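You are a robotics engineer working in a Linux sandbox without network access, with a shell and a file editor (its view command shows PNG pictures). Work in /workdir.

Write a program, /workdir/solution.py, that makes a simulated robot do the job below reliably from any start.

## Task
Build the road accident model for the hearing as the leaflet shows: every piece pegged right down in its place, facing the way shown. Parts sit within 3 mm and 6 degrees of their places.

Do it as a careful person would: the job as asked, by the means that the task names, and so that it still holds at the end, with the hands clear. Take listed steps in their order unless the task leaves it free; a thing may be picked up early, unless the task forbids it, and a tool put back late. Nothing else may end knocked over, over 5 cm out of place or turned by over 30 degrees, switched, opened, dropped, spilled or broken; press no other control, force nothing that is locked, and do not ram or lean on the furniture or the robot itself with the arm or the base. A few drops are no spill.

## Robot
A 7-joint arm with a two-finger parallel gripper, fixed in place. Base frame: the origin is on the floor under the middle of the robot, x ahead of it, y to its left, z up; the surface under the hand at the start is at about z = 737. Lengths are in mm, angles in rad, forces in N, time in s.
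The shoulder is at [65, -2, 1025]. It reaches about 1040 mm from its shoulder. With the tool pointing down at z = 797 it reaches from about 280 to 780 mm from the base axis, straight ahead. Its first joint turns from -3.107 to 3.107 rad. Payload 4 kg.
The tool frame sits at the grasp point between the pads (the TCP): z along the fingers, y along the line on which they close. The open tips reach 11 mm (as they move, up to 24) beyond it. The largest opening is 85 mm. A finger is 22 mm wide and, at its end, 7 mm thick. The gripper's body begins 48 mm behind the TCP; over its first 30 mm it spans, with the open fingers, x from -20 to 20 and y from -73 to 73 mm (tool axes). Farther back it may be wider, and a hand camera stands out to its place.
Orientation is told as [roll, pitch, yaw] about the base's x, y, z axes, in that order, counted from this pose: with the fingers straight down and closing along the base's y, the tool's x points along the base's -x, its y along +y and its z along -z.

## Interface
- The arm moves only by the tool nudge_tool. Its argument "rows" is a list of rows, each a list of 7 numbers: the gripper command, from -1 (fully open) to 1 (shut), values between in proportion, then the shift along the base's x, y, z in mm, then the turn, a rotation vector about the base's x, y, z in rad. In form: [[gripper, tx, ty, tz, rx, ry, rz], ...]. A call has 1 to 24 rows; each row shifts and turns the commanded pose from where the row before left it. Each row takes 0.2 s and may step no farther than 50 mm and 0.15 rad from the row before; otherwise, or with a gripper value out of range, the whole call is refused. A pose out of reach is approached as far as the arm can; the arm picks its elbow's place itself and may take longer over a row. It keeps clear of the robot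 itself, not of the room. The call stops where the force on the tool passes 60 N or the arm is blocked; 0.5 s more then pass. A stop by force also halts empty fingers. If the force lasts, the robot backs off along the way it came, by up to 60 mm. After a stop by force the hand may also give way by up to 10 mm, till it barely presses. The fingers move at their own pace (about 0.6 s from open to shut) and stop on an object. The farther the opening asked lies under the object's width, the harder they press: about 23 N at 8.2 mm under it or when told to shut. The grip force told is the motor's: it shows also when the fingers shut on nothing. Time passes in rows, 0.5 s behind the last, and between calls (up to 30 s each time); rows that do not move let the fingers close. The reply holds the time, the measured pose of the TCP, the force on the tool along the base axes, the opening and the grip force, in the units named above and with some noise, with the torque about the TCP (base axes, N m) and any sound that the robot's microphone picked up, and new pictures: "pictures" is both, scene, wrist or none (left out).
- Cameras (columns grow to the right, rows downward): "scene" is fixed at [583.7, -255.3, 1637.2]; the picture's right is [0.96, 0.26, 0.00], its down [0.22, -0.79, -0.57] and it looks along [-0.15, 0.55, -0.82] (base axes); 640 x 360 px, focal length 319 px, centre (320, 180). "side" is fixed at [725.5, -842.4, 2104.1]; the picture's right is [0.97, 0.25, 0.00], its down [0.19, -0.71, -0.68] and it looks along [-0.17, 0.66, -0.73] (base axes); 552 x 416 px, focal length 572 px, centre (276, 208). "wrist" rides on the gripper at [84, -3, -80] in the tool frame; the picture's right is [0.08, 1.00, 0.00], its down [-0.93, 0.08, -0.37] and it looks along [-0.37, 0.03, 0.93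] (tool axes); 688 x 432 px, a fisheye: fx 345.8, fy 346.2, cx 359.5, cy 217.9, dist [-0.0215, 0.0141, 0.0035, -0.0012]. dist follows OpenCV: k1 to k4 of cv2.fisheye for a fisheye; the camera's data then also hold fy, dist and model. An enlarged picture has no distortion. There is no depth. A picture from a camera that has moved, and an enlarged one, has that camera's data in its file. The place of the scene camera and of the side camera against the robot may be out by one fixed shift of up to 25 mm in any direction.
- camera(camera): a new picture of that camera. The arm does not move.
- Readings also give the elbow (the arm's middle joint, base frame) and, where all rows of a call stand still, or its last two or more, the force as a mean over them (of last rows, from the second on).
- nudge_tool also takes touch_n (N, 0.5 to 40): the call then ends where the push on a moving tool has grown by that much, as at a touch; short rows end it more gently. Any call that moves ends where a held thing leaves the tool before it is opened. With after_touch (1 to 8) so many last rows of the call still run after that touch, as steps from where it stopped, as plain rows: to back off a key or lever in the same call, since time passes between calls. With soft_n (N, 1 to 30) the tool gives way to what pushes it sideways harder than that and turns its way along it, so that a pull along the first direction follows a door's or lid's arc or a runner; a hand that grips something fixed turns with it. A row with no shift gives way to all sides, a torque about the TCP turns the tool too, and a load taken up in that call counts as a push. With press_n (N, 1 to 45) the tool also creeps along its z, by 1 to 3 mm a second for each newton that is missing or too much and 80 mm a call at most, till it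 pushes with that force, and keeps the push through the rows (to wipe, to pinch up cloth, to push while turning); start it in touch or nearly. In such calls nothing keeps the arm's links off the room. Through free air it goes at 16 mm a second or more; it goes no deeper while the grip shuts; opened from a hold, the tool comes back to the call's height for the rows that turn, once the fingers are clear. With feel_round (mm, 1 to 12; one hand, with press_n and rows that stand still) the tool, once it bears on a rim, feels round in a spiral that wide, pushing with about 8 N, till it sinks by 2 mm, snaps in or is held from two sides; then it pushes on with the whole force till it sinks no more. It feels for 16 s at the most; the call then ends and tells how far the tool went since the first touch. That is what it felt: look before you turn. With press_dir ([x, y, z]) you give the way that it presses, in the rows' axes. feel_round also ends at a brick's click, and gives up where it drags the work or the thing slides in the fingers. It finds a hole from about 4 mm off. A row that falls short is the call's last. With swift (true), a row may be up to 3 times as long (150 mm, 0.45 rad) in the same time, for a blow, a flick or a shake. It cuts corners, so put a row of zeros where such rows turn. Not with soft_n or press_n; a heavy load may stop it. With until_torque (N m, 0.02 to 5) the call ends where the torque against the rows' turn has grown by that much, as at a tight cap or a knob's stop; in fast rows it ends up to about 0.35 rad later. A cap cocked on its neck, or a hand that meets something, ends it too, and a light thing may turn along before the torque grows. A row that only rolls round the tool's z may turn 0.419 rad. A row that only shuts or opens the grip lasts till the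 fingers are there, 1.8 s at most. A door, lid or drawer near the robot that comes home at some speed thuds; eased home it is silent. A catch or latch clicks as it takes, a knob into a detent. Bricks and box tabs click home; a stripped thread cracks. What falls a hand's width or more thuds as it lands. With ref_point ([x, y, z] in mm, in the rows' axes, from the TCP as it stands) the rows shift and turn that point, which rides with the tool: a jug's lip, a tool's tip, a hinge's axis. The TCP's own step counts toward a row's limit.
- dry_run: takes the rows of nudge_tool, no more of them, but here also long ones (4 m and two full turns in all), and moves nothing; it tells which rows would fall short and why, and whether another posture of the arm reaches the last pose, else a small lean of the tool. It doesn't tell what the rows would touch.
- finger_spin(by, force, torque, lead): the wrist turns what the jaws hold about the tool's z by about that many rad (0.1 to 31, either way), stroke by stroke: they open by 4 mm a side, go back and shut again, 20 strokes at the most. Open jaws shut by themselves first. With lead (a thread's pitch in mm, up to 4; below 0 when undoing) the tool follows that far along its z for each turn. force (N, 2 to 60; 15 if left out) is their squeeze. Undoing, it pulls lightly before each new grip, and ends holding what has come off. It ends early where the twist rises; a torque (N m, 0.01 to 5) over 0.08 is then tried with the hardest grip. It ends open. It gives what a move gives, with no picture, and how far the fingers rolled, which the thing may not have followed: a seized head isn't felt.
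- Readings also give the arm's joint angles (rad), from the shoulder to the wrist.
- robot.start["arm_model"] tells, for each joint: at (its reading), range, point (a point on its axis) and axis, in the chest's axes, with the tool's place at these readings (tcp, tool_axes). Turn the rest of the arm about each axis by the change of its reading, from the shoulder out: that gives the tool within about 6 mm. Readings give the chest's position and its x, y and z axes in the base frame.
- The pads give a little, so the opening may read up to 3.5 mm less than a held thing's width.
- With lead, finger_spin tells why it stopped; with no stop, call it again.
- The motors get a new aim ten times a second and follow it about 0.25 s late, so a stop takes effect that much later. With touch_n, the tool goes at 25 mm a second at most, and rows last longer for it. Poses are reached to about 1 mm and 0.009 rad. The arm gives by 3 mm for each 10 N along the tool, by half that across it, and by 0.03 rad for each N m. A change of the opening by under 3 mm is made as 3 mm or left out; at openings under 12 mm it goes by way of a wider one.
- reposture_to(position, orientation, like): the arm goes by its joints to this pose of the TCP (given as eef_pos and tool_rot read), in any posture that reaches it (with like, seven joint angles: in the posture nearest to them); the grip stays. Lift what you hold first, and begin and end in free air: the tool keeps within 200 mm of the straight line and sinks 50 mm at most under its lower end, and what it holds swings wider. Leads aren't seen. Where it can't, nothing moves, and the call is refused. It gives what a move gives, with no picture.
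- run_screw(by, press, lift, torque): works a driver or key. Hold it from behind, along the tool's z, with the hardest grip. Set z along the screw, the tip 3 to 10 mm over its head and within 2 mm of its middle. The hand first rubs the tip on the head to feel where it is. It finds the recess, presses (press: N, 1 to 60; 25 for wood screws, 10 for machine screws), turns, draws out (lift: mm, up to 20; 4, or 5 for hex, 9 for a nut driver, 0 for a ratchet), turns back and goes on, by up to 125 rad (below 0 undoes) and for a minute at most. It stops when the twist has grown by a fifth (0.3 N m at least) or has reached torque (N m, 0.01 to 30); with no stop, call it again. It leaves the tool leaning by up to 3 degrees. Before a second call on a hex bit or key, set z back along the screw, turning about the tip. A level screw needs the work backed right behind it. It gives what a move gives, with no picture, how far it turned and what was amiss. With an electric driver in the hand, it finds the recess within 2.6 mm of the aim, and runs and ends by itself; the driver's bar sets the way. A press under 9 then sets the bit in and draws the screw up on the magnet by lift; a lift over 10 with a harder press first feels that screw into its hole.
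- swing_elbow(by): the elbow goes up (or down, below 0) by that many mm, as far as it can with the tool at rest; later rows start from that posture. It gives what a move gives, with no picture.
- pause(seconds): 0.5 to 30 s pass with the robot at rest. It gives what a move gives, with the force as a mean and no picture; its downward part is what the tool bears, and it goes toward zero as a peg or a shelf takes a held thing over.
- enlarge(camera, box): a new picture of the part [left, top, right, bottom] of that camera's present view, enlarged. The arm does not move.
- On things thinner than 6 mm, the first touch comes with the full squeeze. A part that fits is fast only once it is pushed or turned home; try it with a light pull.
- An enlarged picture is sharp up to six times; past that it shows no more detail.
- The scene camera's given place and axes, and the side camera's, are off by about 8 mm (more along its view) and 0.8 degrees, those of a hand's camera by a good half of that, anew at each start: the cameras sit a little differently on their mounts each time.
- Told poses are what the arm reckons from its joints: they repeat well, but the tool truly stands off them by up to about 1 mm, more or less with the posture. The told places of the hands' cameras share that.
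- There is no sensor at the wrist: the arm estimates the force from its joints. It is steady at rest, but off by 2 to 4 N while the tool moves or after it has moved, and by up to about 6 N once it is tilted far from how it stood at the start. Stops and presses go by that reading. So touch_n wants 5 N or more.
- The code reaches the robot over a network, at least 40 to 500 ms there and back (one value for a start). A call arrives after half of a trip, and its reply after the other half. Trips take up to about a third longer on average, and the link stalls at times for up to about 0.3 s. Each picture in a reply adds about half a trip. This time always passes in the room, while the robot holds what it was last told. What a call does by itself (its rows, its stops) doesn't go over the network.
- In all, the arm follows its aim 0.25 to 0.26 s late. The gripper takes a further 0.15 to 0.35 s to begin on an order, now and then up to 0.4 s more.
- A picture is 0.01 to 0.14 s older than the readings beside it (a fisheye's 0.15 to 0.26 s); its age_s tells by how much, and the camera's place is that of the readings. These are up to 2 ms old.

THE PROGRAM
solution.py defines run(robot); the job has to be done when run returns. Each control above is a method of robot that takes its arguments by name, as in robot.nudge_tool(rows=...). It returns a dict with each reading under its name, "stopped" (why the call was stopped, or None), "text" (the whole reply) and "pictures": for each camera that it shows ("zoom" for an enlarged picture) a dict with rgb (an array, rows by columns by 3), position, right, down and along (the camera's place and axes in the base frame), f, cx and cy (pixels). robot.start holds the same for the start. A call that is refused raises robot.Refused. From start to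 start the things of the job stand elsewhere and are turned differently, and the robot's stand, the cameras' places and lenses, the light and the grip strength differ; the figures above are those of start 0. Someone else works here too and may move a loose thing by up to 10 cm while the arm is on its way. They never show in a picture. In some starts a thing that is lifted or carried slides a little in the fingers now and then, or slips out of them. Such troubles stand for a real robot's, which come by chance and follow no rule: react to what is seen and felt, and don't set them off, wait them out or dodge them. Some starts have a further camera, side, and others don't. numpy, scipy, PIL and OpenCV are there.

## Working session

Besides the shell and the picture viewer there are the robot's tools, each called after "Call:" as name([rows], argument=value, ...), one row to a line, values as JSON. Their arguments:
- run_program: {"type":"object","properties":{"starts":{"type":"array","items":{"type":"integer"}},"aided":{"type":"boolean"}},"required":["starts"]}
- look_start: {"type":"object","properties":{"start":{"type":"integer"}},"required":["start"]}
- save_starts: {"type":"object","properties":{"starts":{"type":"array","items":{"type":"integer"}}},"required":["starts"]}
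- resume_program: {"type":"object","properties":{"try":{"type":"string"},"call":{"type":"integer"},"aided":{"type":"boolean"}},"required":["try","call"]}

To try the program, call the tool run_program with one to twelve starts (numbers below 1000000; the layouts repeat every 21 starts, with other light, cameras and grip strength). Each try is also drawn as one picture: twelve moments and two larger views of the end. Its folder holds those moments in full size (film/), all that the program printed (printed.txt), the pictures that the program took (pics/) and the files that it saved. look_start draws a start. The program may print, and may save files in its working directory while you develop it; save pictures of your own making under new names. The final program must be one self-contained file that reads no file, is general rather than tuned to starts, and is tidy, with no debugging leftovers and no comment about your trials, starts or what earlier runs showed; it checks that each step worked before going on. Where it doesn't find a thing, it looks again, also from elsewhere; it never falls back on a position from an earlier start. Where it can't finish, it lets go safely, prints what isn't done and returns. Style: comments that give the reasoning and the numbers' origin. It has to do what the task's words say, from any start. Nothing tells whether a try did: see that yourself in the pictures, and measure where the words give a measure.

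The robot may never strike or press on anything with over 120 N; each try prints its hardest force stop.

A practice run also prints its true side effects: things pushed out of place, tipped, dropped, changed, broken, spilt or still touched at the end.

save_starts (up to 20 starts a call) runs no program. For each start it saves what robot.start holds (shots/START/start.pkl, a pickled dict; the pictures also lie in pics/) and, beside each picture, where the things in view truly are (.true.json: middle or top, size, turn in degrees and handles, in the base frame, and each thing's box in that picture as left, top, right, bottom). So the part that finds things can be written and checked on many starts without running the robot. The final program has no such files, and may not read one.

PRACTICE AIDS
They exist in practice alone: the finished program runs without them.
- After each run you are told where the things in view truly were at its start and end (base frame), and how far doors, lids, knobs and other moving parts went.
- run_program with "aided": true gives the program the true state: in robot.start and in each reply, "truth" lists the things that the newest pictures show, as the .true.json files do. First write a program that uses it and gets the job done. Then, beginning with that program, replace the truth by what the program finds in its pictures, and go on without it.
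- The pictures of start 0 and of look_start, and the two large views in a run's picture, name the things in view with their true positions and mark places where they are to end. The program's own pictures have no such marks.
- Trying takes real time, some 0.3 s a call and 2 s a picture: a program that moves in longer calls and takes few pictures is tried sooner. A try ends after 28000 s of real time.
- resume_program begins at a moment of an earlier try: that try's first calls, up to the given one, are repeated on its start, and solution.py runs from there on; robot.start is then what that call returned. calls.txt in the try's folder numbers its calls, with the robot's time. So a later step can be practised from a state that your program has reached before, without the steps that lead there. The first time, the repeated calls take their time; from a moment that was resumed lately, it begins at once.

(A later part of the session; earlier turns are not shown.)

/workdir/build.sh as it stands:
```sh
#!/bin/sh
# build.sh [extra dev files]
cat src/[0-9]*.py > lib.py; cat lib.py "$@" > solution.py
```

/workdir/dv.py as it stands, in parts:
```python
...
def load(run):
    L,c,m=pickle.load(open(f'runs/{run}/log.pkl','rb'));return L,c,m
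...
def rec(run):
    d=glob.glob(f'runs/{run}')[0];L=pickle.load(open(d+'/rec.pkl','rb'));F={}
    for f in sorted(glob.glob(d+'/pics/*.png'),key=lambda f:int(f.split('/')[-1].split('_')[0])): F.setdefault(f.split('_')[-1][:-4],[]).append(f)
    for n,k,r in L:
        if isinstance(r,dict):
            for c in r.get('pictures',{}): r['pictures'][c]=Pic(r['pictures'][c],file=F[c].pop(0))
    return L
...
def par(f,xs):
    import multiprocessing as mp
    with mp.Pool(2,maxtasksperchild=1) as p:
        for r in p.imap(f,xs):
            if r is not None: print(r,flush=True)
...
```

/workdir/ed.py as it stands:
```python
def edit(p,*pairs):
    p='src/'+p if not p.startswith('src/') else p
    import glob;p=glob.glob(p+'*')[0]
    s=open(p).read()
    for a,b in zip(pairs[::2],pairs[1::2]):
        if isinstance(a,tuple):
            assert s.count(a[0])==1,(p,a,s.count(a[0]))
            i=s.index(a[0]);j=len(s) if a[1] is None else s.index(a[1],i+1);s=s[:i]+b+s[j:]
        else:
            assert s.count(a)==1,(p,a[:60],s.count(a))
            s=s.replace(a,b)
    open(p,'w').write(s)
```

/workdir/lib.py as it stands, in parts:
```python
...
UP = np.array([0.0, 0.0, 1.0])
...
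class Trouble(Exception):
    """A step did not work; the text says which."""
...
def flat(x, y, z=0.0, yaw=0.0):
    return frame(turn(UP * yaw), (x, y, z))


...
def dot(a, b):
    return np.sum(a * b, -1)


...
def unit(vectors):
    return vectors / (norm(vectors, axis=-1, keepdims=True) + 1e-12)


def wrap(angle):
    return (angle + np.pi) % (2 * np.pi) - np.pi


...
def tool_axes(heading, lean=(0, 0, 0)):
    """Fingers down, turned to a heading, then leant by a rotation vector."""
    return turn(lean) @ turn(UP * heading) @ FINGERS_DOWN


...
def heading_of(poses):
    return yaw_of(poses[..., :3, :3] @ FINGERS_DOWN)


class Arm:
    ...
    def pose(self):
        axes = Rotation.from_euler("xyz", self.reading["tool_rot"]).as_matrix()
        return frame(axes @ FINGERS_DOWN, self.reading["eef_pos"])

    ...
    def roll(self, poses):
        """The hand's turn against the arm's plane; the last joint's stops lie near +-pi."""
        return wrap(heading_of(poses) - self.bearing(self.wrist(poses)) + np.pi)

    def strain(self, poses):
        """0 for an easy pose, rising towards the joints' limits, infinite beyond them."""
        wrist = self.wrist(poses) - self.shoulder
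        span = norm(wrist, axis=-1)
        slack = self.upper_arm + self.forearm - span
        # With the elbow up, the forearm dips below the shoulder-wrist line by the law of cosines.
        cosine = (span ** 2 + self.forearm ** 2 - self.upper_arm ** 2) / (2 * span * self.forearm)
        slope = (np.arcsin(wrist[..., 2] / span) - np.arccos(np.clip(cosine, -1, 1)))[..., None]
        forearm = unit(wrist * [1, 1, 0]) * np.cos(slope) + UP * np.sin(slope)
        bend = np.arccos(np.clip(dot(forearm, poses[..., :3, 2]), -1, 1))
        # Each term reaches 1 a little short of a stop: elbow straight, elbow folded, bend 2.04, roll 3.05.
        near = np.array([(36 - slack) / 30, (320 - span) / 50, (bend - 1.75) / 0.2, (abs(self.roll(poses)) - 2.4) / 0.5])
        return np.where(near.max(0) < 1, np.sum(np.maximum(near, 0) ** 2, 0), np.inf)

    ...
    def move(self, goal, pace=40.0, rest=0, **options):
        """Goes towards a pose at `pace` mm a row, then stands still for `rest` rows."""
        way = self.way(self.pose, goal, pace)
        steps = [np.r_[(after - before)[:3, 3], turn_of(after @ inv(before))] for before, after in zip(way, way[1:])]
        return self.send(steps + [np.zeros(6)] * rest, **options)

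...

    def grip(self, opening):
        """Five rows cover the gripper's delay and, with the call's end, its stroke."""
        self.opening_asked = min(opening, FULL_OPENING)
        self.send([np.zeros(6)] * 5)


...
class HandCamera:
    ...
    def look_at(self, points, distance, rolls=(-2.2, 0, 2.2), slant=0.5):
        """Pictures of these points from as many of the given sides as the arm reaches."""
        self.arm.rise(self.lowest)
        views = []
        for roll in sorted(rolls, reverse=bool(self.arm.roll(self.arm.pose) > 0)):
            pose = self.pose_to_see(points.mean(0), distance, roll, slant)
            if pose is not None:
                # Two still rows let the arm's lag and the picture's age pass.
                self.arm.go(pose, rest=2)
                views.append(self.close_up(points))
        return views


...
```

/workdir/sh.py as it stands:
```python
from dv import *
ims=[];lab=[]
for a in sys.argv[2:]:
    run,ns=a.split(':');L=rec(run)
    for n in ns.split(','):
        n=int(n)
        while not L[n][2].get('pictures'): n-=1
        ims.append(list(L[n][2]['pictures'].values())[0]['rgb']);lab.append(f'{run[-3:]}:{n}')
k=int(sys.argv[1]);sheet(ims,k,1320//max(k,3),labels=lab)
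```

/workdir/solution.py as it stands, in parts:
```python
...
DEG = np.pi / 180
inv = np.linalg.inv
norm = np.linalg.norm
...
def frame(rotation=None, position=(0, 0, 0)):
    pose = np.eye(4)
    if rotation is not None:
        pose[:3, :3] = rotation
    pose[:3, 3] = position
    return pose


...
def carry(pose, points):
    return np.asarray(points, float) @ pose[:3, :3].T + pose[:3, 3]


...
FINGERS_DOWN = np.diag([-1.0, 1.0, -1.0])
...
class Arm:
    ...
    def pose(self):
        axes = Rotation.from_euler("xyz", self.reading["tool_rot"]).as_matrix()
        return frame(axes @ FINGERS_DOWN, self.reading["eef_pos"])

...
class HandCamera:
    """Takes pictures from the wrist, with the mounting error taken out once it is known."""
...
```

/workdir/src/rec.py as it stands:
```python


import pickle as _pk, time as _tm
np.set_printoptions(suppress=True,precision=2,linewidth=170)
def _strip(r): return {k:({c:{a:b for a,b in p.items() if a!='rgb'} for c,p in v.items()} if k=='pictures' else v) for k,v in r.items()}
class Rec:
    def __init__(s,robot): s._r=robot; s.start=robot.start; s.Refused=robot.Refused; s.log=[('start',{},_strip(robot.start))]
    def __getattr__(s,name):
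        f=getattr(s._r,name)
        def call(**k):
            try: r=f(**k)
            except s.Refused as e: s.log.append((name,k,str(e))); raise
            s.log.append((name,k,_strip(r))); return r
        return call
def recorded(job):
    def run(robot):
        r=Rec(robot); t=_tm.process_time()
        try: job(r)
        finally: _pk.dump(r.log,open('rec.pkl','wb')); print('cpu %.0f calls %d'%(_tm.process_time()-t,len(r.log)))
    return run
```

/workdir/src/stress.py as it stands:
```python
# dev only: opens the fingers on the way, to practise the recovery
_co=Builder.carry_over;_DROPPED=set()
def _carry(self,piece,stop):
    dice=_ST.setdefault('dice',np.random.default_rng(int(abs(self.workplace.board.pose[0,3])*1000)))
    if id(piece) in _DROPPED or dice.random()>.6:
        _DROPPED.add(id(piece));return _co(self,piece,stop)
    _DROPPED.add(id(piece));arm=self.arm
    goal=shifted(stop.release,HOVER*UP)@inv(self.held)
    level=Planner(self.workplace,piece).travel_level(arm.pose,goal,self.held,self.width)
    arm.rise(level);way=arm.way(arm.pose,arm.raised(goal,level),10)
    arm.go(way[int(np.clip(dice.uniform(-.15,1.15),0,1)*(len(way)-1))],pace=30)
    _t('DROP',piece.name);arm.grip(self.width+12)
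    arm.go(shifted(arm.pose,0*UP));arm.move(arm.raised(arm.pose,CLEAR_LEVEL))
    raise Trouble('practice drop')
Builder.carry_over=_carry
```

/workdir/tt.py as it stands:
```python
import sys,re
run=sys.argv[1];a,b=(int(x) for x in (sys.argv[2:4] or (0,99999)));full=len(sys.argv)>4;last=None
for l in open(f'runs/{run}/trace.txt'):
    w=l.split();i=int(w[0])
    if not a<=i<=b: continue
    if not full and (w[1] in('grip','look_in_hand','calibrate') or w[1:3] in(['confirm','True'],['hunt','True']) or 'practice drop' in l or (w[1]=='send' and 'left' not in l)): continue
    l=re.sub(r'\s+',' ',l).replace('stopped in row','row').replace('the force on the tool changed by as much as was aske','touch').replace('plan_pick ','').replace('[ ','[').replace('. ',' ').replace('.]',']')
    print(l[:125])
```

View /workdir/m.png

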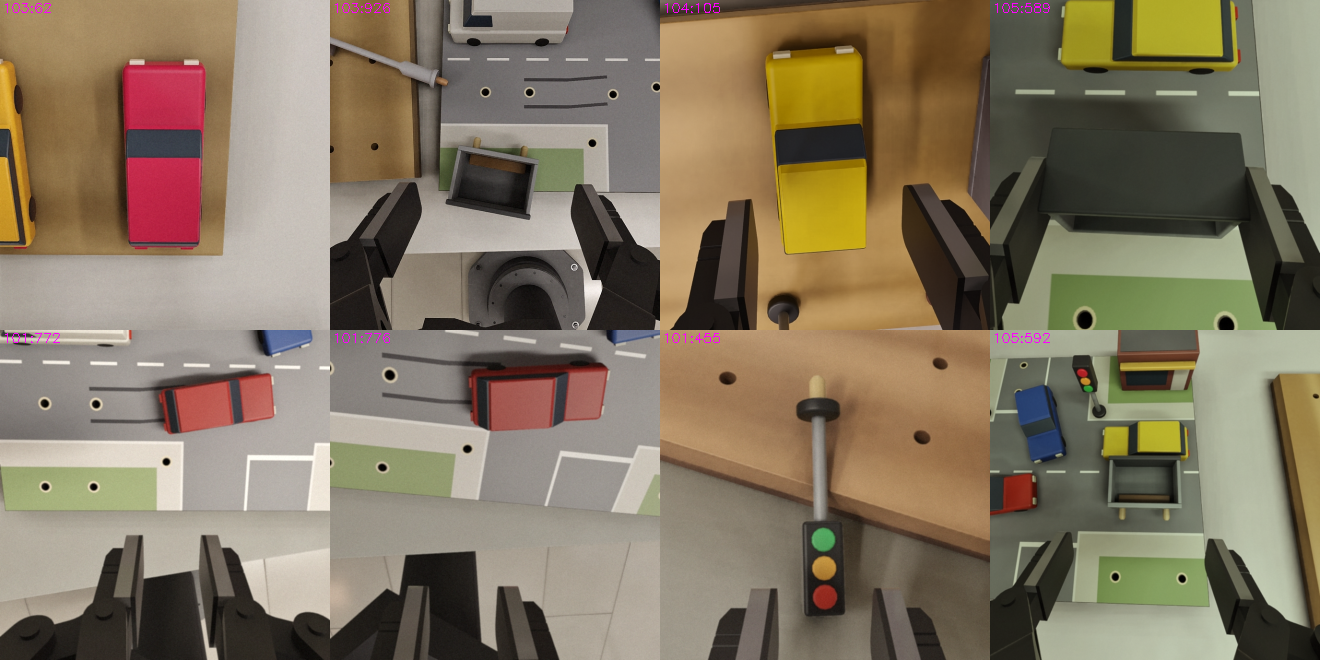

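```bash
cd /workdir && cat > tv.py <<'E'
from dv import *
run,name,a,b=sys.argv[1],sys.argv[2],int(sys.argv[3]),int(sys.argv[4]);L=pickle.load(open(f'runs/{run}/rec.pkl','rb'))
for i in range(a,b+1):
    n,k,r=L[i]
    if n=='nudge_tool': print(i,r['eef_pos'],'o',r['opening'],'F',r['contact_force'],{x:y for x,y in k.items() if x!='rows'} or '',(r['stopped'] or '')[15:50])
    else: print(i,'   ',[(t['centre'],t['yaw'],t['size'],t.get('foot_top_z'),{x:y for x,y in t.items() if x not in('centre','yaw','size','foot_top_z','name','box','boxes')}) for t in r.get('truth',[]) if name in t['name']])
E
python tv.py 012_start101 lamp 757 772 | cut -c1-170; python tt.py 012_start103 900 926 f; python tv.py 012_start103 shelter 918 926| cut -c1-170;python tt.py 012_start105 570 592 f; python tv.py 012_start105 shelter 583 592| cut -c1-170; python sh.py 4 012_start101:762,764,766,769 012_start103:920,923 012_start105:585,589
```

```text
757 [211.2, 645.2, 881.4] o 12.0 F [2.8, 1.1, -1.1]  
758 [211.0, 645.2, 895.7] o 12.0 F [-0.3, -0.3, -0.7]  
759 [210.7, 645.7, 913.6] o 12.0 F [2.9, -1.3, -1.6]  
760 [403.0, 304.4, 914.0] o 12.0 F [3.4, 1.1, 0.0]  
761 [402.9, 304.8, 914.3] o 12.0 F [3.5, 0.7, 0.6]  
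762     [([407.0, 307.0, 849.0], 126.0, [16.0, 34.0, 115.0], [791.0, 906.0], {'tilt': 0})]
763 [392.7, 296.4, 918.1] o 12.0 F [3.4, -0.1, -2.4] {'touch_n': 15} 
764     [([405.0, 305.0, 854.0], 126.0, [16.0, 34.0, 115.0], [794.0, 913.0], {'tilt': 9})]
765 [394.0, 298.2, 913.4] o 12.0 F [2.5, 1.6, 0.2] {'touch_n': 15} 
766     [([407.0, 307.0, 849.0], 126.0, [16.0, 34.0, 115.0], [790.0, 909.0], {'tilt': 9})]
767 [393.1, 296.5, 913.5] o 12.0 F [3.3, 1.3, -1.2]  
768 [393.1, 296.5, 891.4] o 12.0 F [2.8, 2.7, -0.2] {'touch_n': 8} 
769     [([406.0, 305.0, 827.0], 126.0, [16.0, 34.0, 115.0], [768.0, 887.0], {'tilt': 9})]
770 [393.0, 296.3, 891.8] o 23.7 F [1.5, 1.7, -0.8]  
771 [388.2, 292.2, 930.9] o 23.7 F [0.5, -0.4, -0.9]  
772     [([294.0, 130.0, 17.0], 11.0, [16.0, 34.0, 115.0], [8.0, 26.0], {'tilt': 91})]
905 examine street lamp 0.51 [333 479 744] yaw -76 up [0.32 -0.95 0.04] t651 
905 hunt True at [333 450 847] 
905 == street lamp None 
905 !! plan_shove the fingers cannot get at it 
905 == bus shelter w66.0/78 lean 6>6 skew 0 to [-135 -114] 
907 confirm True 0.91 [784 130 762] yaw 123 u 
910 confirm True 0.88 [784 130 762] yaw 122 u 
912 grip 65.9 F[1.5 -1.3 1.9] 
916 look_in_hand 0.82/0.88 slid [1 1.2 -0.4] 0.8 at [1.6 -3.7 58.4][-0.5 0.6 -0 ] 
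918 look_in_hand 0.86/0.68 slid [-30.1 0.1 5 ] -28.3 at [-0.6 29.6 21.8][28 -0 0.1] 
920 look_in_hand 0.84/0.62 slid [-0.1 -0.2 0.2] -0.0 at [0.6 -0.5 14.7][0.1 0.1 0.2] 
923 look_in_hand 0.86/0.63 slid [0.2 -0.2 0.1] 0.2 at [-0.4 -0.2 -5.1][-0 -0 0.1] 
926 confirm False 0.37 [0.1 0.1 -0.2][-0 0 0.1] 
918     [([308.0, 361.0, 810.0], 129.0, [66.0, 28.0, 57.0], [781.0, 839.0], {'tilt': 1})]
919 [304.3, 360.2, 846.0] o 65.9 F [0.5, 0.3, -0.9] {'touch_n': 15} 
920     [([318.0, 371.0, 815.0], 130.0, [66.0, 28.0, 57.0], [783.0, 846.0], {'tilt': 28})]
921 [304.4, 359.5, 846.4] o 65.9 F [0.4, 0.4, -0.7]  
922 [304.6, 359.4, 826.7] o 65.9 F [1.8, 0.5, 0.3] {'touch_n': 8} 
923     [([318.0, 370.0, 795.0], 130.0, [66.0, 28.0, 57.0], [763.0, 827.0], {'tilt': 27})]
924 [304.6, 359.5, 827.0] o 78.4 F [1.9, 0.4, 0.5]  
925 [287.3, 345.0, 859.6] o 78.4 F [1.1, -1.6, -0.4]  
926     [([300.0, 360.0, 776.0], 119.0, [66.0, 28.0, 57.0], [762.0, 790.0], {'tilt': 90})]
571 confirm True 0.64 [674 50 776] yaw -58 u 
574 confirm True 0.70 [674 52 776] yaw -58 u 
576 grip 66.0 F[-1.2 0.7 0.5] 
581 look_in_hand 0.89/0.91 slid [6.5 -0.2 5.3] 11.8 at [-269 -76.8 32.6][-11.4 0.3 1 ] 
583 look_in_hand 0.84/0.80 slid [-4.5 -0.1 -3 ] -7.1 at [-270.8 -62.7 29.1][6.8 -0.3 0.1] 
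585 look_in_hand 0.90/0.79 slid [4.9 -0.3 2.8] 7.2 at [-269.5 -75.5 16.2][-7.1 0.2 0.2] 
587 send row 7: touch z824.0 o66.0 ['touch_n'] 
589 look_in_hand 0.90/0.66 slid [-3.2 0.4 2.3] -1.3 at [-269 -67.1 1.9][-6 0.8 -0.5] 
592 confirm False 0.40 [552 190 764] yaw 134 u 
583     [([550.0, 187.0, 812.0], -46.0, [66.0, 28.0, 57.0], [781.0, 843.0], {'tilt': 10})]
584 [542.7, 182.2, 830.7] o 66.0 F [-1.3, 0.3, 0.1] {'touch_n': 15} 
585     [([552.0, 191.0, 797.0], -46.0, [66.0, 28.0, 57.0], [768.0, 827.0], {'tilt': 4})]
586 [537.1, 175.8, 831.0] o 66.0 F [-1.8, 0.5, 0.5]  
587 [537.2, 176.3, 824.0] o 66.0 F [-1.6, -0.4, 0.9] {'touch_n': 8} 7: the force on the tool changed by
588 [536.9, 177.9, 820.7] o 66.0 F [0.4, -2.8, 9.1] {'press_n': 12, 'feel_round': 3, 'press_dir': [0, 0, -1]} 
589     [([542.0, 182.0, 790.0], -47.0, [66.0, 28.0, 57.0], [758.0, 822.0], {'tilt': 19})]
590 [536.5, 177.9, 820.7] o 78.9 F [-1.9, -0.2, 2.4]  
591 [516.5, 164.2, 848.6] o 78.9 F [-1.8, -0.4, 0.8]  
592     [([559.0, 199.0, 776.0], -46.0, [66.0, 28.0, 57.0], [761.0, 790.0], {'tilt': 89})]
```

View /workdir/m.png

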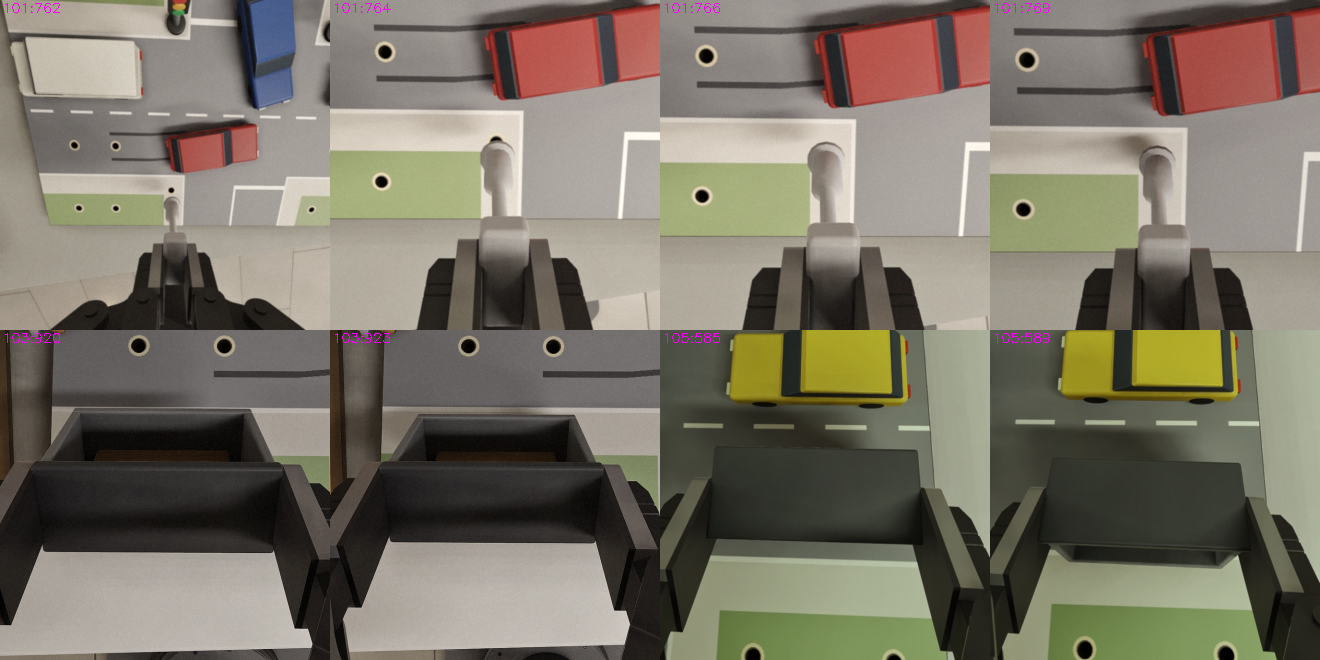

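```bash
cd /workdir && python - <<'E'
from ed import edit
edit('trace',"_run=run\n",'''_CASES=[]
_dv=HandCamera.develop
def _develop(self,picture):
    v=_dv(self,picture);_ST.setdefault('views',{})[len(_ST['robot'].log)-1]=dict(pose=v.pose,tool=v.tool,gain=v.gain,opening=v.opening);return v
HandCamera.develop=_develop
def _c(cls,name):
    f=getattr(cls,name)
    def g(self,piece,*a,**k):
        W=getattr(self,'workplace',self)
        c=dict(what=name,i0=len(_ST['robot'].log)-1,k=W.pieces.index(piece),poses=[p.pose for p in W.pieces],board=W.board.pose,trays=[b.pose for b in W.peg_boards],level=W.level,held=getattr(self,'held',None),width=getattr(self,'width',None),point=a[0] if name=='hunt' else None)
        r=f(self,piece,*a,**k);c.update(i=len(_ST['robot'].log)-1,out=piece.pose,held1=getattr(self,'held',None),r=tuple(r[:4]) if name=='plan_pick' and r else r);_CASES.append(c);return r
    setattr(cls,name,g)
_c(Builder,'look_in_hand');_c(Planner,'plan_pick')
for _n in ('confirm','examine','hunt'): _c(Workplace,_n)
_run=run
''',"    finally: open('trace.txt','w').write('\\n'.join(_TR)+'\\n')","    finally: open('trace.txt','w').write('\\n'.join(_TR)+'\\n');_pk.dump((_CASES,_ST['views']),open('cases.pkl','wb'))")
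E
./build.sh src/rec.py src/trace.py src/stress.py; cp solution.py sol012.py; cat > rp.py <<'E'
import dv,os,sys,shutil
class End(BaseException): pass
class R:
    Refused=KeyError
    def __init__(s,L,n): s.L=L;s.i=0;s.n=n;s.start=L[0][2]
    def __getattr__(s,name):
        def call(**k):
            s.i+=1
            if s.i>=min(s.n,len(s.L)) or s.L[s.i][0]!=name: raise End()
            return s.L[s.i][2]
        return call
def f(a):
    s,n=a;L=dv.rec(f'012_start{s}')
    for _,_,r in L:
        for p in r.get('pictures',{}).values(): p['file']=os.path.abspath(p['file'])
    import sol012;os.makedirs(f'/tmp/rp{s}',exist_ok=True);os.chdir(f'/tmp/rp{s}');r=R(L,n);sys.stdout=open('out','w')
    try: sol012.run(r)
    except End: pass
    shutil.copy('cases.pkl',f'/workdir/runs/012_start{s}/');return s,r.i
dv.par(f,[(101,940),(103,930),(100,800),(105,596),(102,372),(104,107)])
E
(nohup python rp.py > rp.txt 2>&1 &); cat > t12.py <<'E'
from dv import *
# how the held piece truly changes between the pads (truth has 1 mm steps)
for d in sorted(glob.glob('runs/01[12]_*')):
    L=pickle.load(open(d+'/rec.pkl','rb'));out=[];n=0
    def tool(i):
        while L[i][0]!='nudge_tool': i-=1
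        return frame(Rotation.from_euler('xyz',L[i][2]['tool_rot']).as_matrix()@FINGERS_DOWN,L[i][2]['eef_pos'])
    def true(i,T): return min([t for t in L[i][2]['truth'] if 'model' in t['name']],key=lambda t:norm(t['centre']-carry(T,(0,0,25))),default=None)
    for l in open(d+'/trace.txt'):
        w=l.split();i=int(w[0])
        if w[1]=='confirm': j=i
        if w[1]=='grip' and i-j<4: T0=tool(i);t0=true(j,T0);n+=1;prev=None if t0 is None else carry(inv(T0),t0['centre']);pt=0
        if w[1]=='look_in_hand' and prev is not None:
            T=tool(i);t=true(i,T)
            if t is None or t['name']!=t0['name']: continue
            c=carry(inv(T),t['centre']);dt=0 if t0.get('tilt',0)>2 else abs(t.get('tilt',0)-np.arccos(min(1,(T@inv(T0))[2,2]))/DEG)
            if (norm(c-prev)>2.8 or abs(dt-pt)>2.5) and 'touch_n' not in L[i-1][1] or L[i-1][1].get('touch_n')==15 and (norm(c-prev)>2.8 or abs(dt-pt)>2.5): out.append(f"{i}{t['name'].replace('model ','')[:4]}{(c-prev).round().astype(int).tolist()}{dt-pt:.0f}")
            prev=c;pt=dt
    print(d[5:],n,*out)
E
python t12.py
```

```text
011_start19 13 206hous[0, -1, 0]3 329tree[6, 0, 0]3
011_start2 33 154hedg[1, 0, 5]1
011_start6 15 126yell[1, 0, 3]2 168hedg[1, 2, 11]1 190shop[-2, -2, 4]1 345bus [-2, 1, 3]0 353bus [2, 1, -5]1
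011_start9 27 48blue[3, -1, -2]2 57blue[0, -2, -2]5 274van[-1, 0, -1]3 289hedg[0, 0, 7]1 533traf[2, 1, 3]0 793bus [2, 0, 3]6 861bus [1, 1, 3]0
012_start100 27 299shop[0, -1, 5]0 320hous[-1, -1, 1]3 457stre[4, -1, 1]0 466stre[4, 0, -1]0 476stre[4, -1, -1]0 649bus [0, -1, -4]0 721tree[-3, -1, 1]0 770bus [-1, 1, -4]2
012_start101 22
012_start102 14
012_start103 17 819traf[1, -1, 3]0
012_start104 25 993van[2, 0, 5]0 1118shop[-1, -3, 3]0
012_start105 22 302hous[-1, -1, -3]0 313hous[-3, 0, -4]0 589bus [-3, 0, -6]0
```

```bash
cd /workdir && python - <<'E'
from ed import edit
edit('20_',("        forearm = unit(wrist","        return np.where(near"),'''        outward, hand = unit(wrist * [1, 1, 0]), poses[..., :3, 2]
        bend = np.arccos(np.clip(dot(outward * np.cos(slope) + UP * np.sin(slope), hand), -1, 1))
        droop = dot(outward * np.sin(slope) - UP * np.cos(slope), hand)
        # Each term reaches 1 a little short of a limit: elbow straight, elbow folded, the wrist's stop at 2.04,
        # wrist straight (it would flip over there), and the last joint's stop at 3.05.
        near = np.array([(36 - slack) / 30, (320 - span) / 50, (bend - 1.75) / 0.2, (0.35 - droop) / 0.2,
                         (abs(self.roll(poses)) - 2.4) / 0.5])
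''',"    def grip(self, opening):",'''    def untangle(self):
        """Brings the arm back to the posture that `strain` assumes, if its wrist has flipped or its elbow sunk."""
        joints = self.reading["joint angles"]
        if abs(joints[2]) > 1.2 or abs(joints[4]) > 2.2 or joints[5] < 0:
            # The tool strays by up to 200 mm on such a move, so it is made high up and near the robot.
            bearing = float(self.bearing(self.pose[:3, 3]))
            place = carry(flat(*self.shoulder, bearing), (430, 0, 30))
            self.move(frame(tool_axes(heading_of(self.pose)), place), pace=25)
            try:
                self.reading = self.robot.reposture_to(position=place.tolist(), orientation=[0, 0, wrap(bearing - np.pi)],
                                                       like=[bearing, 0.3, 0, 1.5, 0, 1.3, 0])
            except self.robot.Refused as refusal:
                raise Trouble(str(refusal)) from refusal

    def grip(self, opening):''')
edit('30_',"""            if pose is not None:
                # Two still""","""            if pose is not None:
                self.arm.untangle()
                # Two still""")
E
sleep 560; cat rp.txt
```

```text
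multiprocessing.pool.RemoteTraceback: 
"""
Traceback (most recent call last):
  File "/workdir/rp.py", line 17, in f
    try: sol012.run(r)
         ~~~~~~~~~~^^^
  File "/workdir/sol012.py", line 1735, in run
    try: job(r)
         ~~~^^^
  File "/workdir/sol012.py", line 1791, in run
    try: _run(robot)
         ~~~~^^^^^^^
  File "/workdir/sol012.py", line 1713, in run
    builder.build()
    ~~~~~~~~~~~~~^^
  File "/workdir/sol012.py", line 1704, in build
    self.bring(piece)
    ~~~~~~~~~~^^^^^^^
  File "/workdir/sol012.py", line 1683, in bring
    plan = planner.plan_pick()
TypeError: _c.<locals>.g() missing 1 required positional argument: 'piece'
"""

The above exception was the direct cause of the following exception:

Traceback (most recent call last):
  File "/workdir/rp.py", line 20, in <module>
    dv.par(f,[(101,940),(103,930),(100,800),(105,596),(102,372),(104,107)])
    ~~~~~~^^^^^^^^^^^^^^^^^^^^^^^^^^^^^^^^^^^^^^^^^^^^^^^^^^^^^^^^^^^^^^^^^
  File "/workdir/dv.py", line 49, in par
    for r in p.imap(f,xs):
             ~~~~~~^^^^^^
TypeError: _c.<locals>.g() missing 1 required positional argument: 'piece'
```

```bash
cd /workdir && sleep 200; cat rp.txt; python tt.py 012_start100 | cut -c1-100 | sed -n 2,70p
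```

```text
multiprocessing.pool.RemoteTraceback: 
"""
Traceback (most recent call last):
  File "/workdir/rp.py", line 17, in f
    try: sol012.run(r)
         ~~~~~~~~~~^^^
  File "/workdir/sol012.py", line 1735, in run
    try: job(r)
         ~~~^^^
  File "/workdir/sol012.py", line 1791, in run
    try: _run(robot)
         ~~~~^^^^^^^
  File "/workdir/sol012.py", line 1713, in run
    builder.build()
    ~~~~~~~~~~~~~^^
  File "/workdir/sol012.py", line 1704, in build
    self.bring(piece)
    ~~~~~~~~~~^^^^^^^
  File "/workdir/sol012.py", line 1683, in bring
    plan = planner.plan_pick()
TypeError: _c.<locals>.g() missing 1 required positional argument: 'piece'
"""

The above exception was the direct cause of the following exception:

Traceback (most recent call last):
  File "/workdir/rp.py", line 20, in <module>
    dv.par(f,[(101,940),(103,930),(100,800),(105,596),(102,372),(104,107)])
    ~~~~~~^^^^^^^^^^^^^^^^^^^^^^^^^^^^^^^^^^^^^^^^^^^^^^^^^^^^^^^^^^^^^^^^^
  File "/workdir/dv.py", line 49, in par
    for r in p.imap(f,xs):
             ~~~~~~^^^^^^
TypeError: _c.<locals>.g() missing 1 required positional argument: 'piece'
29 == blue car w34/46 lean 0>0 skew 0 to [24 36] 
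50 == red car w34/46 lean 0>0 skew 0 to [-15 -44] 
72 == yellow car w34/46 lean 0>0 skew 0 to [135 12] 
83 DROP yellow car 
102 examine yellow car 0.81 [682 67 768] yaw -45 up [0 0 1] t63 
102 == yellow car w34/46 lean 0>0 skew 0 to [135 12] 
123 == van w38/50 lean 0>0 skew 0 to [-130 16] 
146 == hedge w16/28 lean 0>0 skew 0 to [-76 100] 
158 DROP hedge 
177 examine hedge 0.89 [437 480 748] yaw 32 up [-0 -1 -0.04] t85 
177 == hedge w60/72 lean 2>0 skew 0 to [-315 -129] [0 -1 0] 
200 examine hedge 0.92 [281 511 766] yaw -135 up [-0 -1 -0.01] t88 
200 == hedge w60/72 lean 61>30 skew 0 to [-76 100] 
223 == shop w51/63 lean 6>6 skew 0 to [146 105] 
234 DROP shop 
253 examine shop 0.77 [501 563 762] yaw -42 up [-0 -1 -0] t116 
253 == shop w76/88 lean 12>12 skew 0 to [-323 -132] [0 -1 0] 
275 examine shop 0.80 [277 517 780] yaw -135 up [-0 -1 -0.01] t123 
275 == shop w76/88 lean 36>54 skew 0 to [146 105] 
307 == house w49.6/62 lean 30>30 skew 0 to [-145 102] 
331 == traffic light w14.0/26 lean 0>0 skew 0 to [-52 55] 
355 == traffic light w12.6/25 lean 0>0 skew 0 to [83 55] 
366 DROP traffic light 
385 examine traffic light 0.75 [721 -31 758] yaw 79 up [0 -0 1] t156 
385 == traffic light w12.6/25 lean 0>0 skew 0 to [83 55] 
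406 == street lamp w12.0/24 lean 0>0 skew 0 to [-54 -92] 
418 DROP street lamp 
437 examine street lamp 0.86 [318 546 766] yaw -23 up [1 0.01 -0.02] t183 
437 == street lamp w5.4/17 lean 19>72 skew 0 to [-54 -92] 
489 confirm False 0.16 [-0.7 -0.5 0.3][0.1 0 0.3] 
496 examine street lamp 0.82 [440 340 766] yaw 28 up [-1 0.01 -0.02] t194 
496 == street lamp w12.0/24 lean 1>1 skew 0 to [-334 -202] [-1 0 -0.02] 
505 !! pick it is not between the pads 
521 examine street lamp 0.84 [441 338 766] yaw 27 up [-1 -0.01 -0.02] t215 
521 == street lamp w12.0/24 lean 1>1 skew 0 to [-333 -201] [-1 0 -0.02] 
544 examine street lamp 0.85 [213 488 766] yaw 2 up [-1 0.03 -0.02] t220 
544 == street lamp w5.4/17 lean 43>48 skew 0 to [-54 -92] 
562 !! look_in_hand it is not between the pads 
562 !! peg_in it is not between the pads 
578 examine street lamp 0.83 [464 338 766] yaw 109 up [-1 0.02 -0.02] t242 
578 == street lamp w5.4/17 lean 19>72 skew 0 to [-54 -92] 
599 == bus shelter w66.0/78 lean 6>6 skew 0 to [-135 -114] 
610 DROP bus shelter 
629 examine bus shelter 0.55 [601 173 769] yaw -66 up [-0 1 0.02] t281 
629 == bus shelter w66.0/78 lean 47>42 skew 4 to [-135 -114] 
652 == tree w40.0/52 lean 6>6 skew 0 to [108 -114] 
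677 == tree w40.0/52 lean 6>6 skew 0 to [168 -114] 
689 DROP tree 
708 examine tree 0.80 [471 186 762] yaw -7 up [0.89 0.46 -0.05] t304 
708 == tree w40.0/52 lean 27>72 skew 0 to [168 -114] 
744 examine traffic light 0.84 [658 287 759] yaw -53 up [0 -0 1] t316 
750 examine bus shelter 0.85 [395 369 758] yaw -56 up [0.01 -0 1 ] t320 
750 inspect blu:0.0 red:0.0 yel:0.0 van:0.0 hed:0.0 sho:0.0 hou:0.0 tra:0.0 tra:0.0 str:0.0 bus shel
750 == bus shelter w28.0/40 lean 1>0 skew 0 to [-135 -114] 
795 examine traffic light 0.84 [658 287 758] yaw -53 up [0 0 1] t334 
795 inspect blu:0.0 red:0.0 yel:0.0 van:0.0 hed:0.0 sho:0.0 hou:0.0 tra:0.0 tra:0.3 str:1.8 bus:1.6 
```

```bash
cd /workdir && ls && wc -l src/*.py && cat build.sh ed.py rp.py src/trace.py src/rec.py src/stress.py
```

```text
b1.py
b2.py
build.sh
cat.py
col.py
data.pkl
dim.py
dim2.py
dv.py
ed.py
fit_car.pkl
fit_hedge.pkl
fit_house.pkl
fit_lamp.pkl
fit_light.pkl
fit_shelter.pkl
fit_shop.pkl
fit_tree.pkl
fit_van.pkl
gt.pkl
leafall.py
lib.py
m.png
m2.png
m_011_start19.png
m_011_start2.png
m_011_start6.png
m_011_start9.png
mc.txt
mkdata.py
mon.txt
mont.py
old
p.py
pics
pm.py
rp.py
rp.txt
runs
sh.py
shots
sol012.py
solution.py
src
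start0
t1.py
t10.py
t11.py
t12.py
t2.py
t3.py
t4.py
t5.py
t6.py
t7.py
t8.py
t9.py
tr.py
tt.py
tv.py
   110 src/10_geom.py
   152 src/20_arm.py
   140 src/30_view.py
    78 src/40_board.py
    94 src/50_solids.py
   168 src/55_kit.py
   233 src/60_see.py
   277 src/70_work.py
   277 src/80_plan.py
   206 src/90_job.py
    64 src/dev0.py
    64 src/dev1.py
    20 src/dev2.py
    17 src/dev3.py
    20 src/rec.py
    15 src/stress.py
    56 src/trace.py
  1991 total
#!/bin/sh
# build.sh [extra dev files]
cat src/[0-9]*.py > lib.py; cat lib.py "$@" > solution.py
def edit(p,*pairs):
    p='src/'+p if not p.startswith('src/') else p
    import glob;p=glob.glob(p+'*')[0]
    s=open(p).read()
    for a,b in zip(pairs[::2],pairs[1::2]):
        if isinstance(a,tuple):
            assert s.count(a[0])==1,(p,a,s.count(a[0]))
            i=s.index(a[0]);j=len(s) if a[1] is None else s.index(a[1],i+1);s=s[:i]+b+s[j:]
        else:
            assert s.count(a)==1,(p,a[:60],s.count(a))
            s=s.replace(a,b)
    open(p,'w').write(s)
import dv,os,sys,shutil
class End(BaseException): pass
class R:
    Refused=KeyError
    def __init__(s,L,n): s.L=L;s.i=0;s.n=n;s.start=L[0][2]
    def __getattr__(s,name):
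        def call(**k):
            s.i+=1
            if s.i>=min(s.n,len(s.L)) or s.L[s.i][0]!=name: raise End()
            return s.L[s.i][2]
        return call
def f(a):
    s,n=a;L=dv.rec(f'012_start{s}')
    for _,_,r in L:
        for p in r.get('pictures',{}).values(): p['file']=os.path.abspath(p['file'])
    import sol012;os.makedirs(f'/tmp/rp{s}',exist_ok=True);os.chdir(f'/tmp/rp{s}');r=R(L,n);sys.stdout=open('out','w')
    try: sol012.run(r)
    except End: pass
    shutil.copy('cases.pkl',f'/workdir/runs/012_start{s}/');return s,r.i
dv.par(f,[(101,940),(103,930),(100,800),(105,596),(102,372),(104,107)])


_TR=[];_ST={}
def _t(*a):
    r=_ST['robot'];_TR.append(f"{len(r.log)-1} "+' '.join(str(x) for x in a))
def _w(cls,name,post):
    f=getattr(cls,name)
    def g(self,*a,**k):
        pre=dict(self.__dict__)
        try: r=f(self,*a,**k)
        except Trouble as e:
            _t('!!',name,e);raise
        m=post(self,pre,r,*a,**k)
        if m is not None: _t(name,m)
        return r
    setattr(cls,name,g)
_lk=likeness;_LK=[]
def likeness(*a,**k):
    r=_lk(*a,**k);(_BK if k else _LK).append(r);return r
_BK=[0]
def _p(P): return 'None' if P is None else f"{P[:3,3].round(1)}{(turn_of(P)/DEG).round(1)}"
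def _q(P): return 'None' if P is None else f"{P[:3,3].round()} yaw {yaw_of(P)/DEG:.0f} up {P[2,:3].round(2)}"
_ln=lambda P: round(np.arccos(min(1,-P[2,2]))/DEG)
_w(Arm,'send',lambda s,pre,r,*a,**k: f"{r[:70]} z{s.pose[2,3]} o{s.opening} {list(k)}" if r else None)
_w(Arm,'grip',lambda s,pre,r,o: f"{s.opening} F{s.force}" if o==0 else None)
_w(Workplace,'calibrate',lambda s,pre,r,b: f"{r} {_q(s.board.pose)}")
_w(Workplace,'survey',lambda s,pre,r: f"{[_q(b.pose)[:25] for b in [s.board]+s.peg_boards]} missing {[p.name for p in s.pieces if p.pose is None]}")
_w(Workplace,'confirm',lambda s,pre,r,p,v: f"{r} {_LK[-1]:.2f} "+(_p(inv(s.board.pose@p.place)@p.pose) if norm((s.board.pose@p.place-p.pose)[:3,3])<20 else _q(p.pose)[:26]))
_w(Workplace,'hunt',lambda s,pre,r,p,pt: f"{r} at {pt.round()}")
_w(Workplace,'examine',lambda s,pre,r,p: f"{p.name} {max(_LK[-7:]):.2f} {_q(p.pose)} t{_tm.process_time():.0f}")
_w(Workplace,'inspect',lambda s,pre,r: ' '.join(f"{p.name[:3]}:{norm((s.board.pose@p.place-p.pose)[:3,3]):.1f}" if p.placed else p.name+':NO' for p in s.pieces))
_w(Planner,'plan_pick',lambda s,pre,r: f"== {s.piece.name} "+('None' if r is None else f"w{r.width}/{r.opening:.0f} lean {_ln(r.hand)}>{_ln(r.stop.release@inv(r.held))} skew {norm(turn_of(inv(s.piece.pose)@r.hand@r.held))/DEG:.0f} to {(inv(s.workplace.board.pose)@r.stop.release)[:2,3].round()} {'' if r.stop.pegged else r.stop.release[2,:3].round(2)}"))
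_w(Planner,'plan_shove',lambda s,pre,r: f"{(r[1]-r[0])[:3,3].round()} lean {_ln(r[0])}")
_w(Builder,'look_in_hand',lambda s,pre,r,p,st,**k: f"{max(_LK[-4:]):.2f}/{_BK[-1]:.2f} slid {(s.held-pre['held'])[:3,3].round(1)} {turn_of(s.held@inv(pre['held']))[1]/DEG:.1f} at {_p(inv(s.workplace.board.pose@p.place)@p.pose)}")
for _n in ('pick','peg_in','lay_down','shove'): _w(Builder,_n,lambda *a: None)
_CASES=[]
_dv=HandCamera.develop
def _develop(self,picture):
    v=_dv(self,picture);_ST.setdefault('views',{})[len(_ST['robot'].log)-1]=dict(pose=v.pose,tool=v.tool,gain=v.gain,opening=v.opening);return v
HandCamera.develop=_develop
def _c(cls,name):
    f=getattr(cls,name)
    def g(self,piece,*a,**k):
        W=getattr(self,'workplace',self)
        c=dict(what=name,i0=len(_ST['robot'].log)-1,k=W.pieces.index(piece),poses=[p.pose for p in W.pieces],board=W.board.pose,trays=[b.pose for b in W.peg_boards],level=W.level,held=getattr(self,'held',None),width=getattr(self,'width',None),point=a[0] if name=='hunt' else None)
        r=f(self,piece,*a,**k);c.update(i=len(_ST['robot'].log)-1,out=piece.pose,held1=getattr(self,'held',None),r=tuple(r[:4]) if name=='plan_pick' and r else r);_CASES.append(c);return r
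    setattr(cls,name,g)
_c(Builder,'look_in_hand');_c(Planner,'plan_pick')
for _n in ('confirm','examine','hunt'): _c(Workplace,_n)
_run=run
@recorded
def run(robot):
    _ST['robot']=robot
    try: _run(robot)
    finally: open('trace.txt','w').write('\n'.join(_TR)+'\n');_pk.dump((_CASES,_ST['views']),open('cases.pkl','wb'))
    robot.camera(camera='scene')


import pickle as _pk, time as _tm
np.set_printoptions(suppress=True,precision=2,linewidth=170)
def _strip(r): return {k:({c:{a:b for a,b in p.items() if a!='rgb'} for c,p in v.items()} if k=='pictures' else v) for k,v in r.items()}
class Rec:
    def __init__(s,robot): s._r=robot; s.start=robot.start; s.Refused=robot.Refused; s.log=[('start',{},_strip(robot.start))]
    def __getattr__(s,name):
        f=getattr(s._r,name)
        def call(**k):
            try: r=f(**k)
            except s.Refused as e: s.log.append((name,k,str(e))); raise
            s.log.append((name,k,_strip(r))); return r
        return call
def recorded(job):
    def run(robot):
        r=Rec(robot); t=_tm.process_time()
        try: job(r)
        finally: _pk.dump(r.log,open('rec.pkl','wb')); print('cpu %.0f calls %d'%(_tm.process_time()-t,len(r.log)))
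    return run
# dev only: opens the fingers on the way, to practise the recovery
_co=Builder.carry_over;_DROPPED=set()
def _carry(self,piece,stop):
    dice=_ST.setdefault('dice',np.random.default_rng(int(abs(self.workplace.board.pose[0,3])*1000)))
    if id(piece) in _DROPPED or dice.random()>.6:
        _DROPPED.add(id(piece));return _co(self,piece,stop)
    _DROPPED.add(id(piece));arm=self.arm
    goal=shifted(stop.release,HOVER*UP)@inv(self.held)
    level=Planner(self.workplace,piece).travel_level(arm.pose,goal,self.held,self.width)
    arm.rise(level);way=arm.way(arm.pose,arm.raised(goal,level),10)
    arm.go(way[int(np.clip(dice.uniform(-.15,1.15),0,1)*(len(way)-1))],pace=30)
    _t('DROP',piece.name);arm.grip(self.width+12)
    arm.go(shifted(arm.pose,0*UP));arm.move(arm.raised(arm.pose,CLEAR_LEVEL))
    raise Trouble('practice drop')
Builder.carry_over=_carry
```

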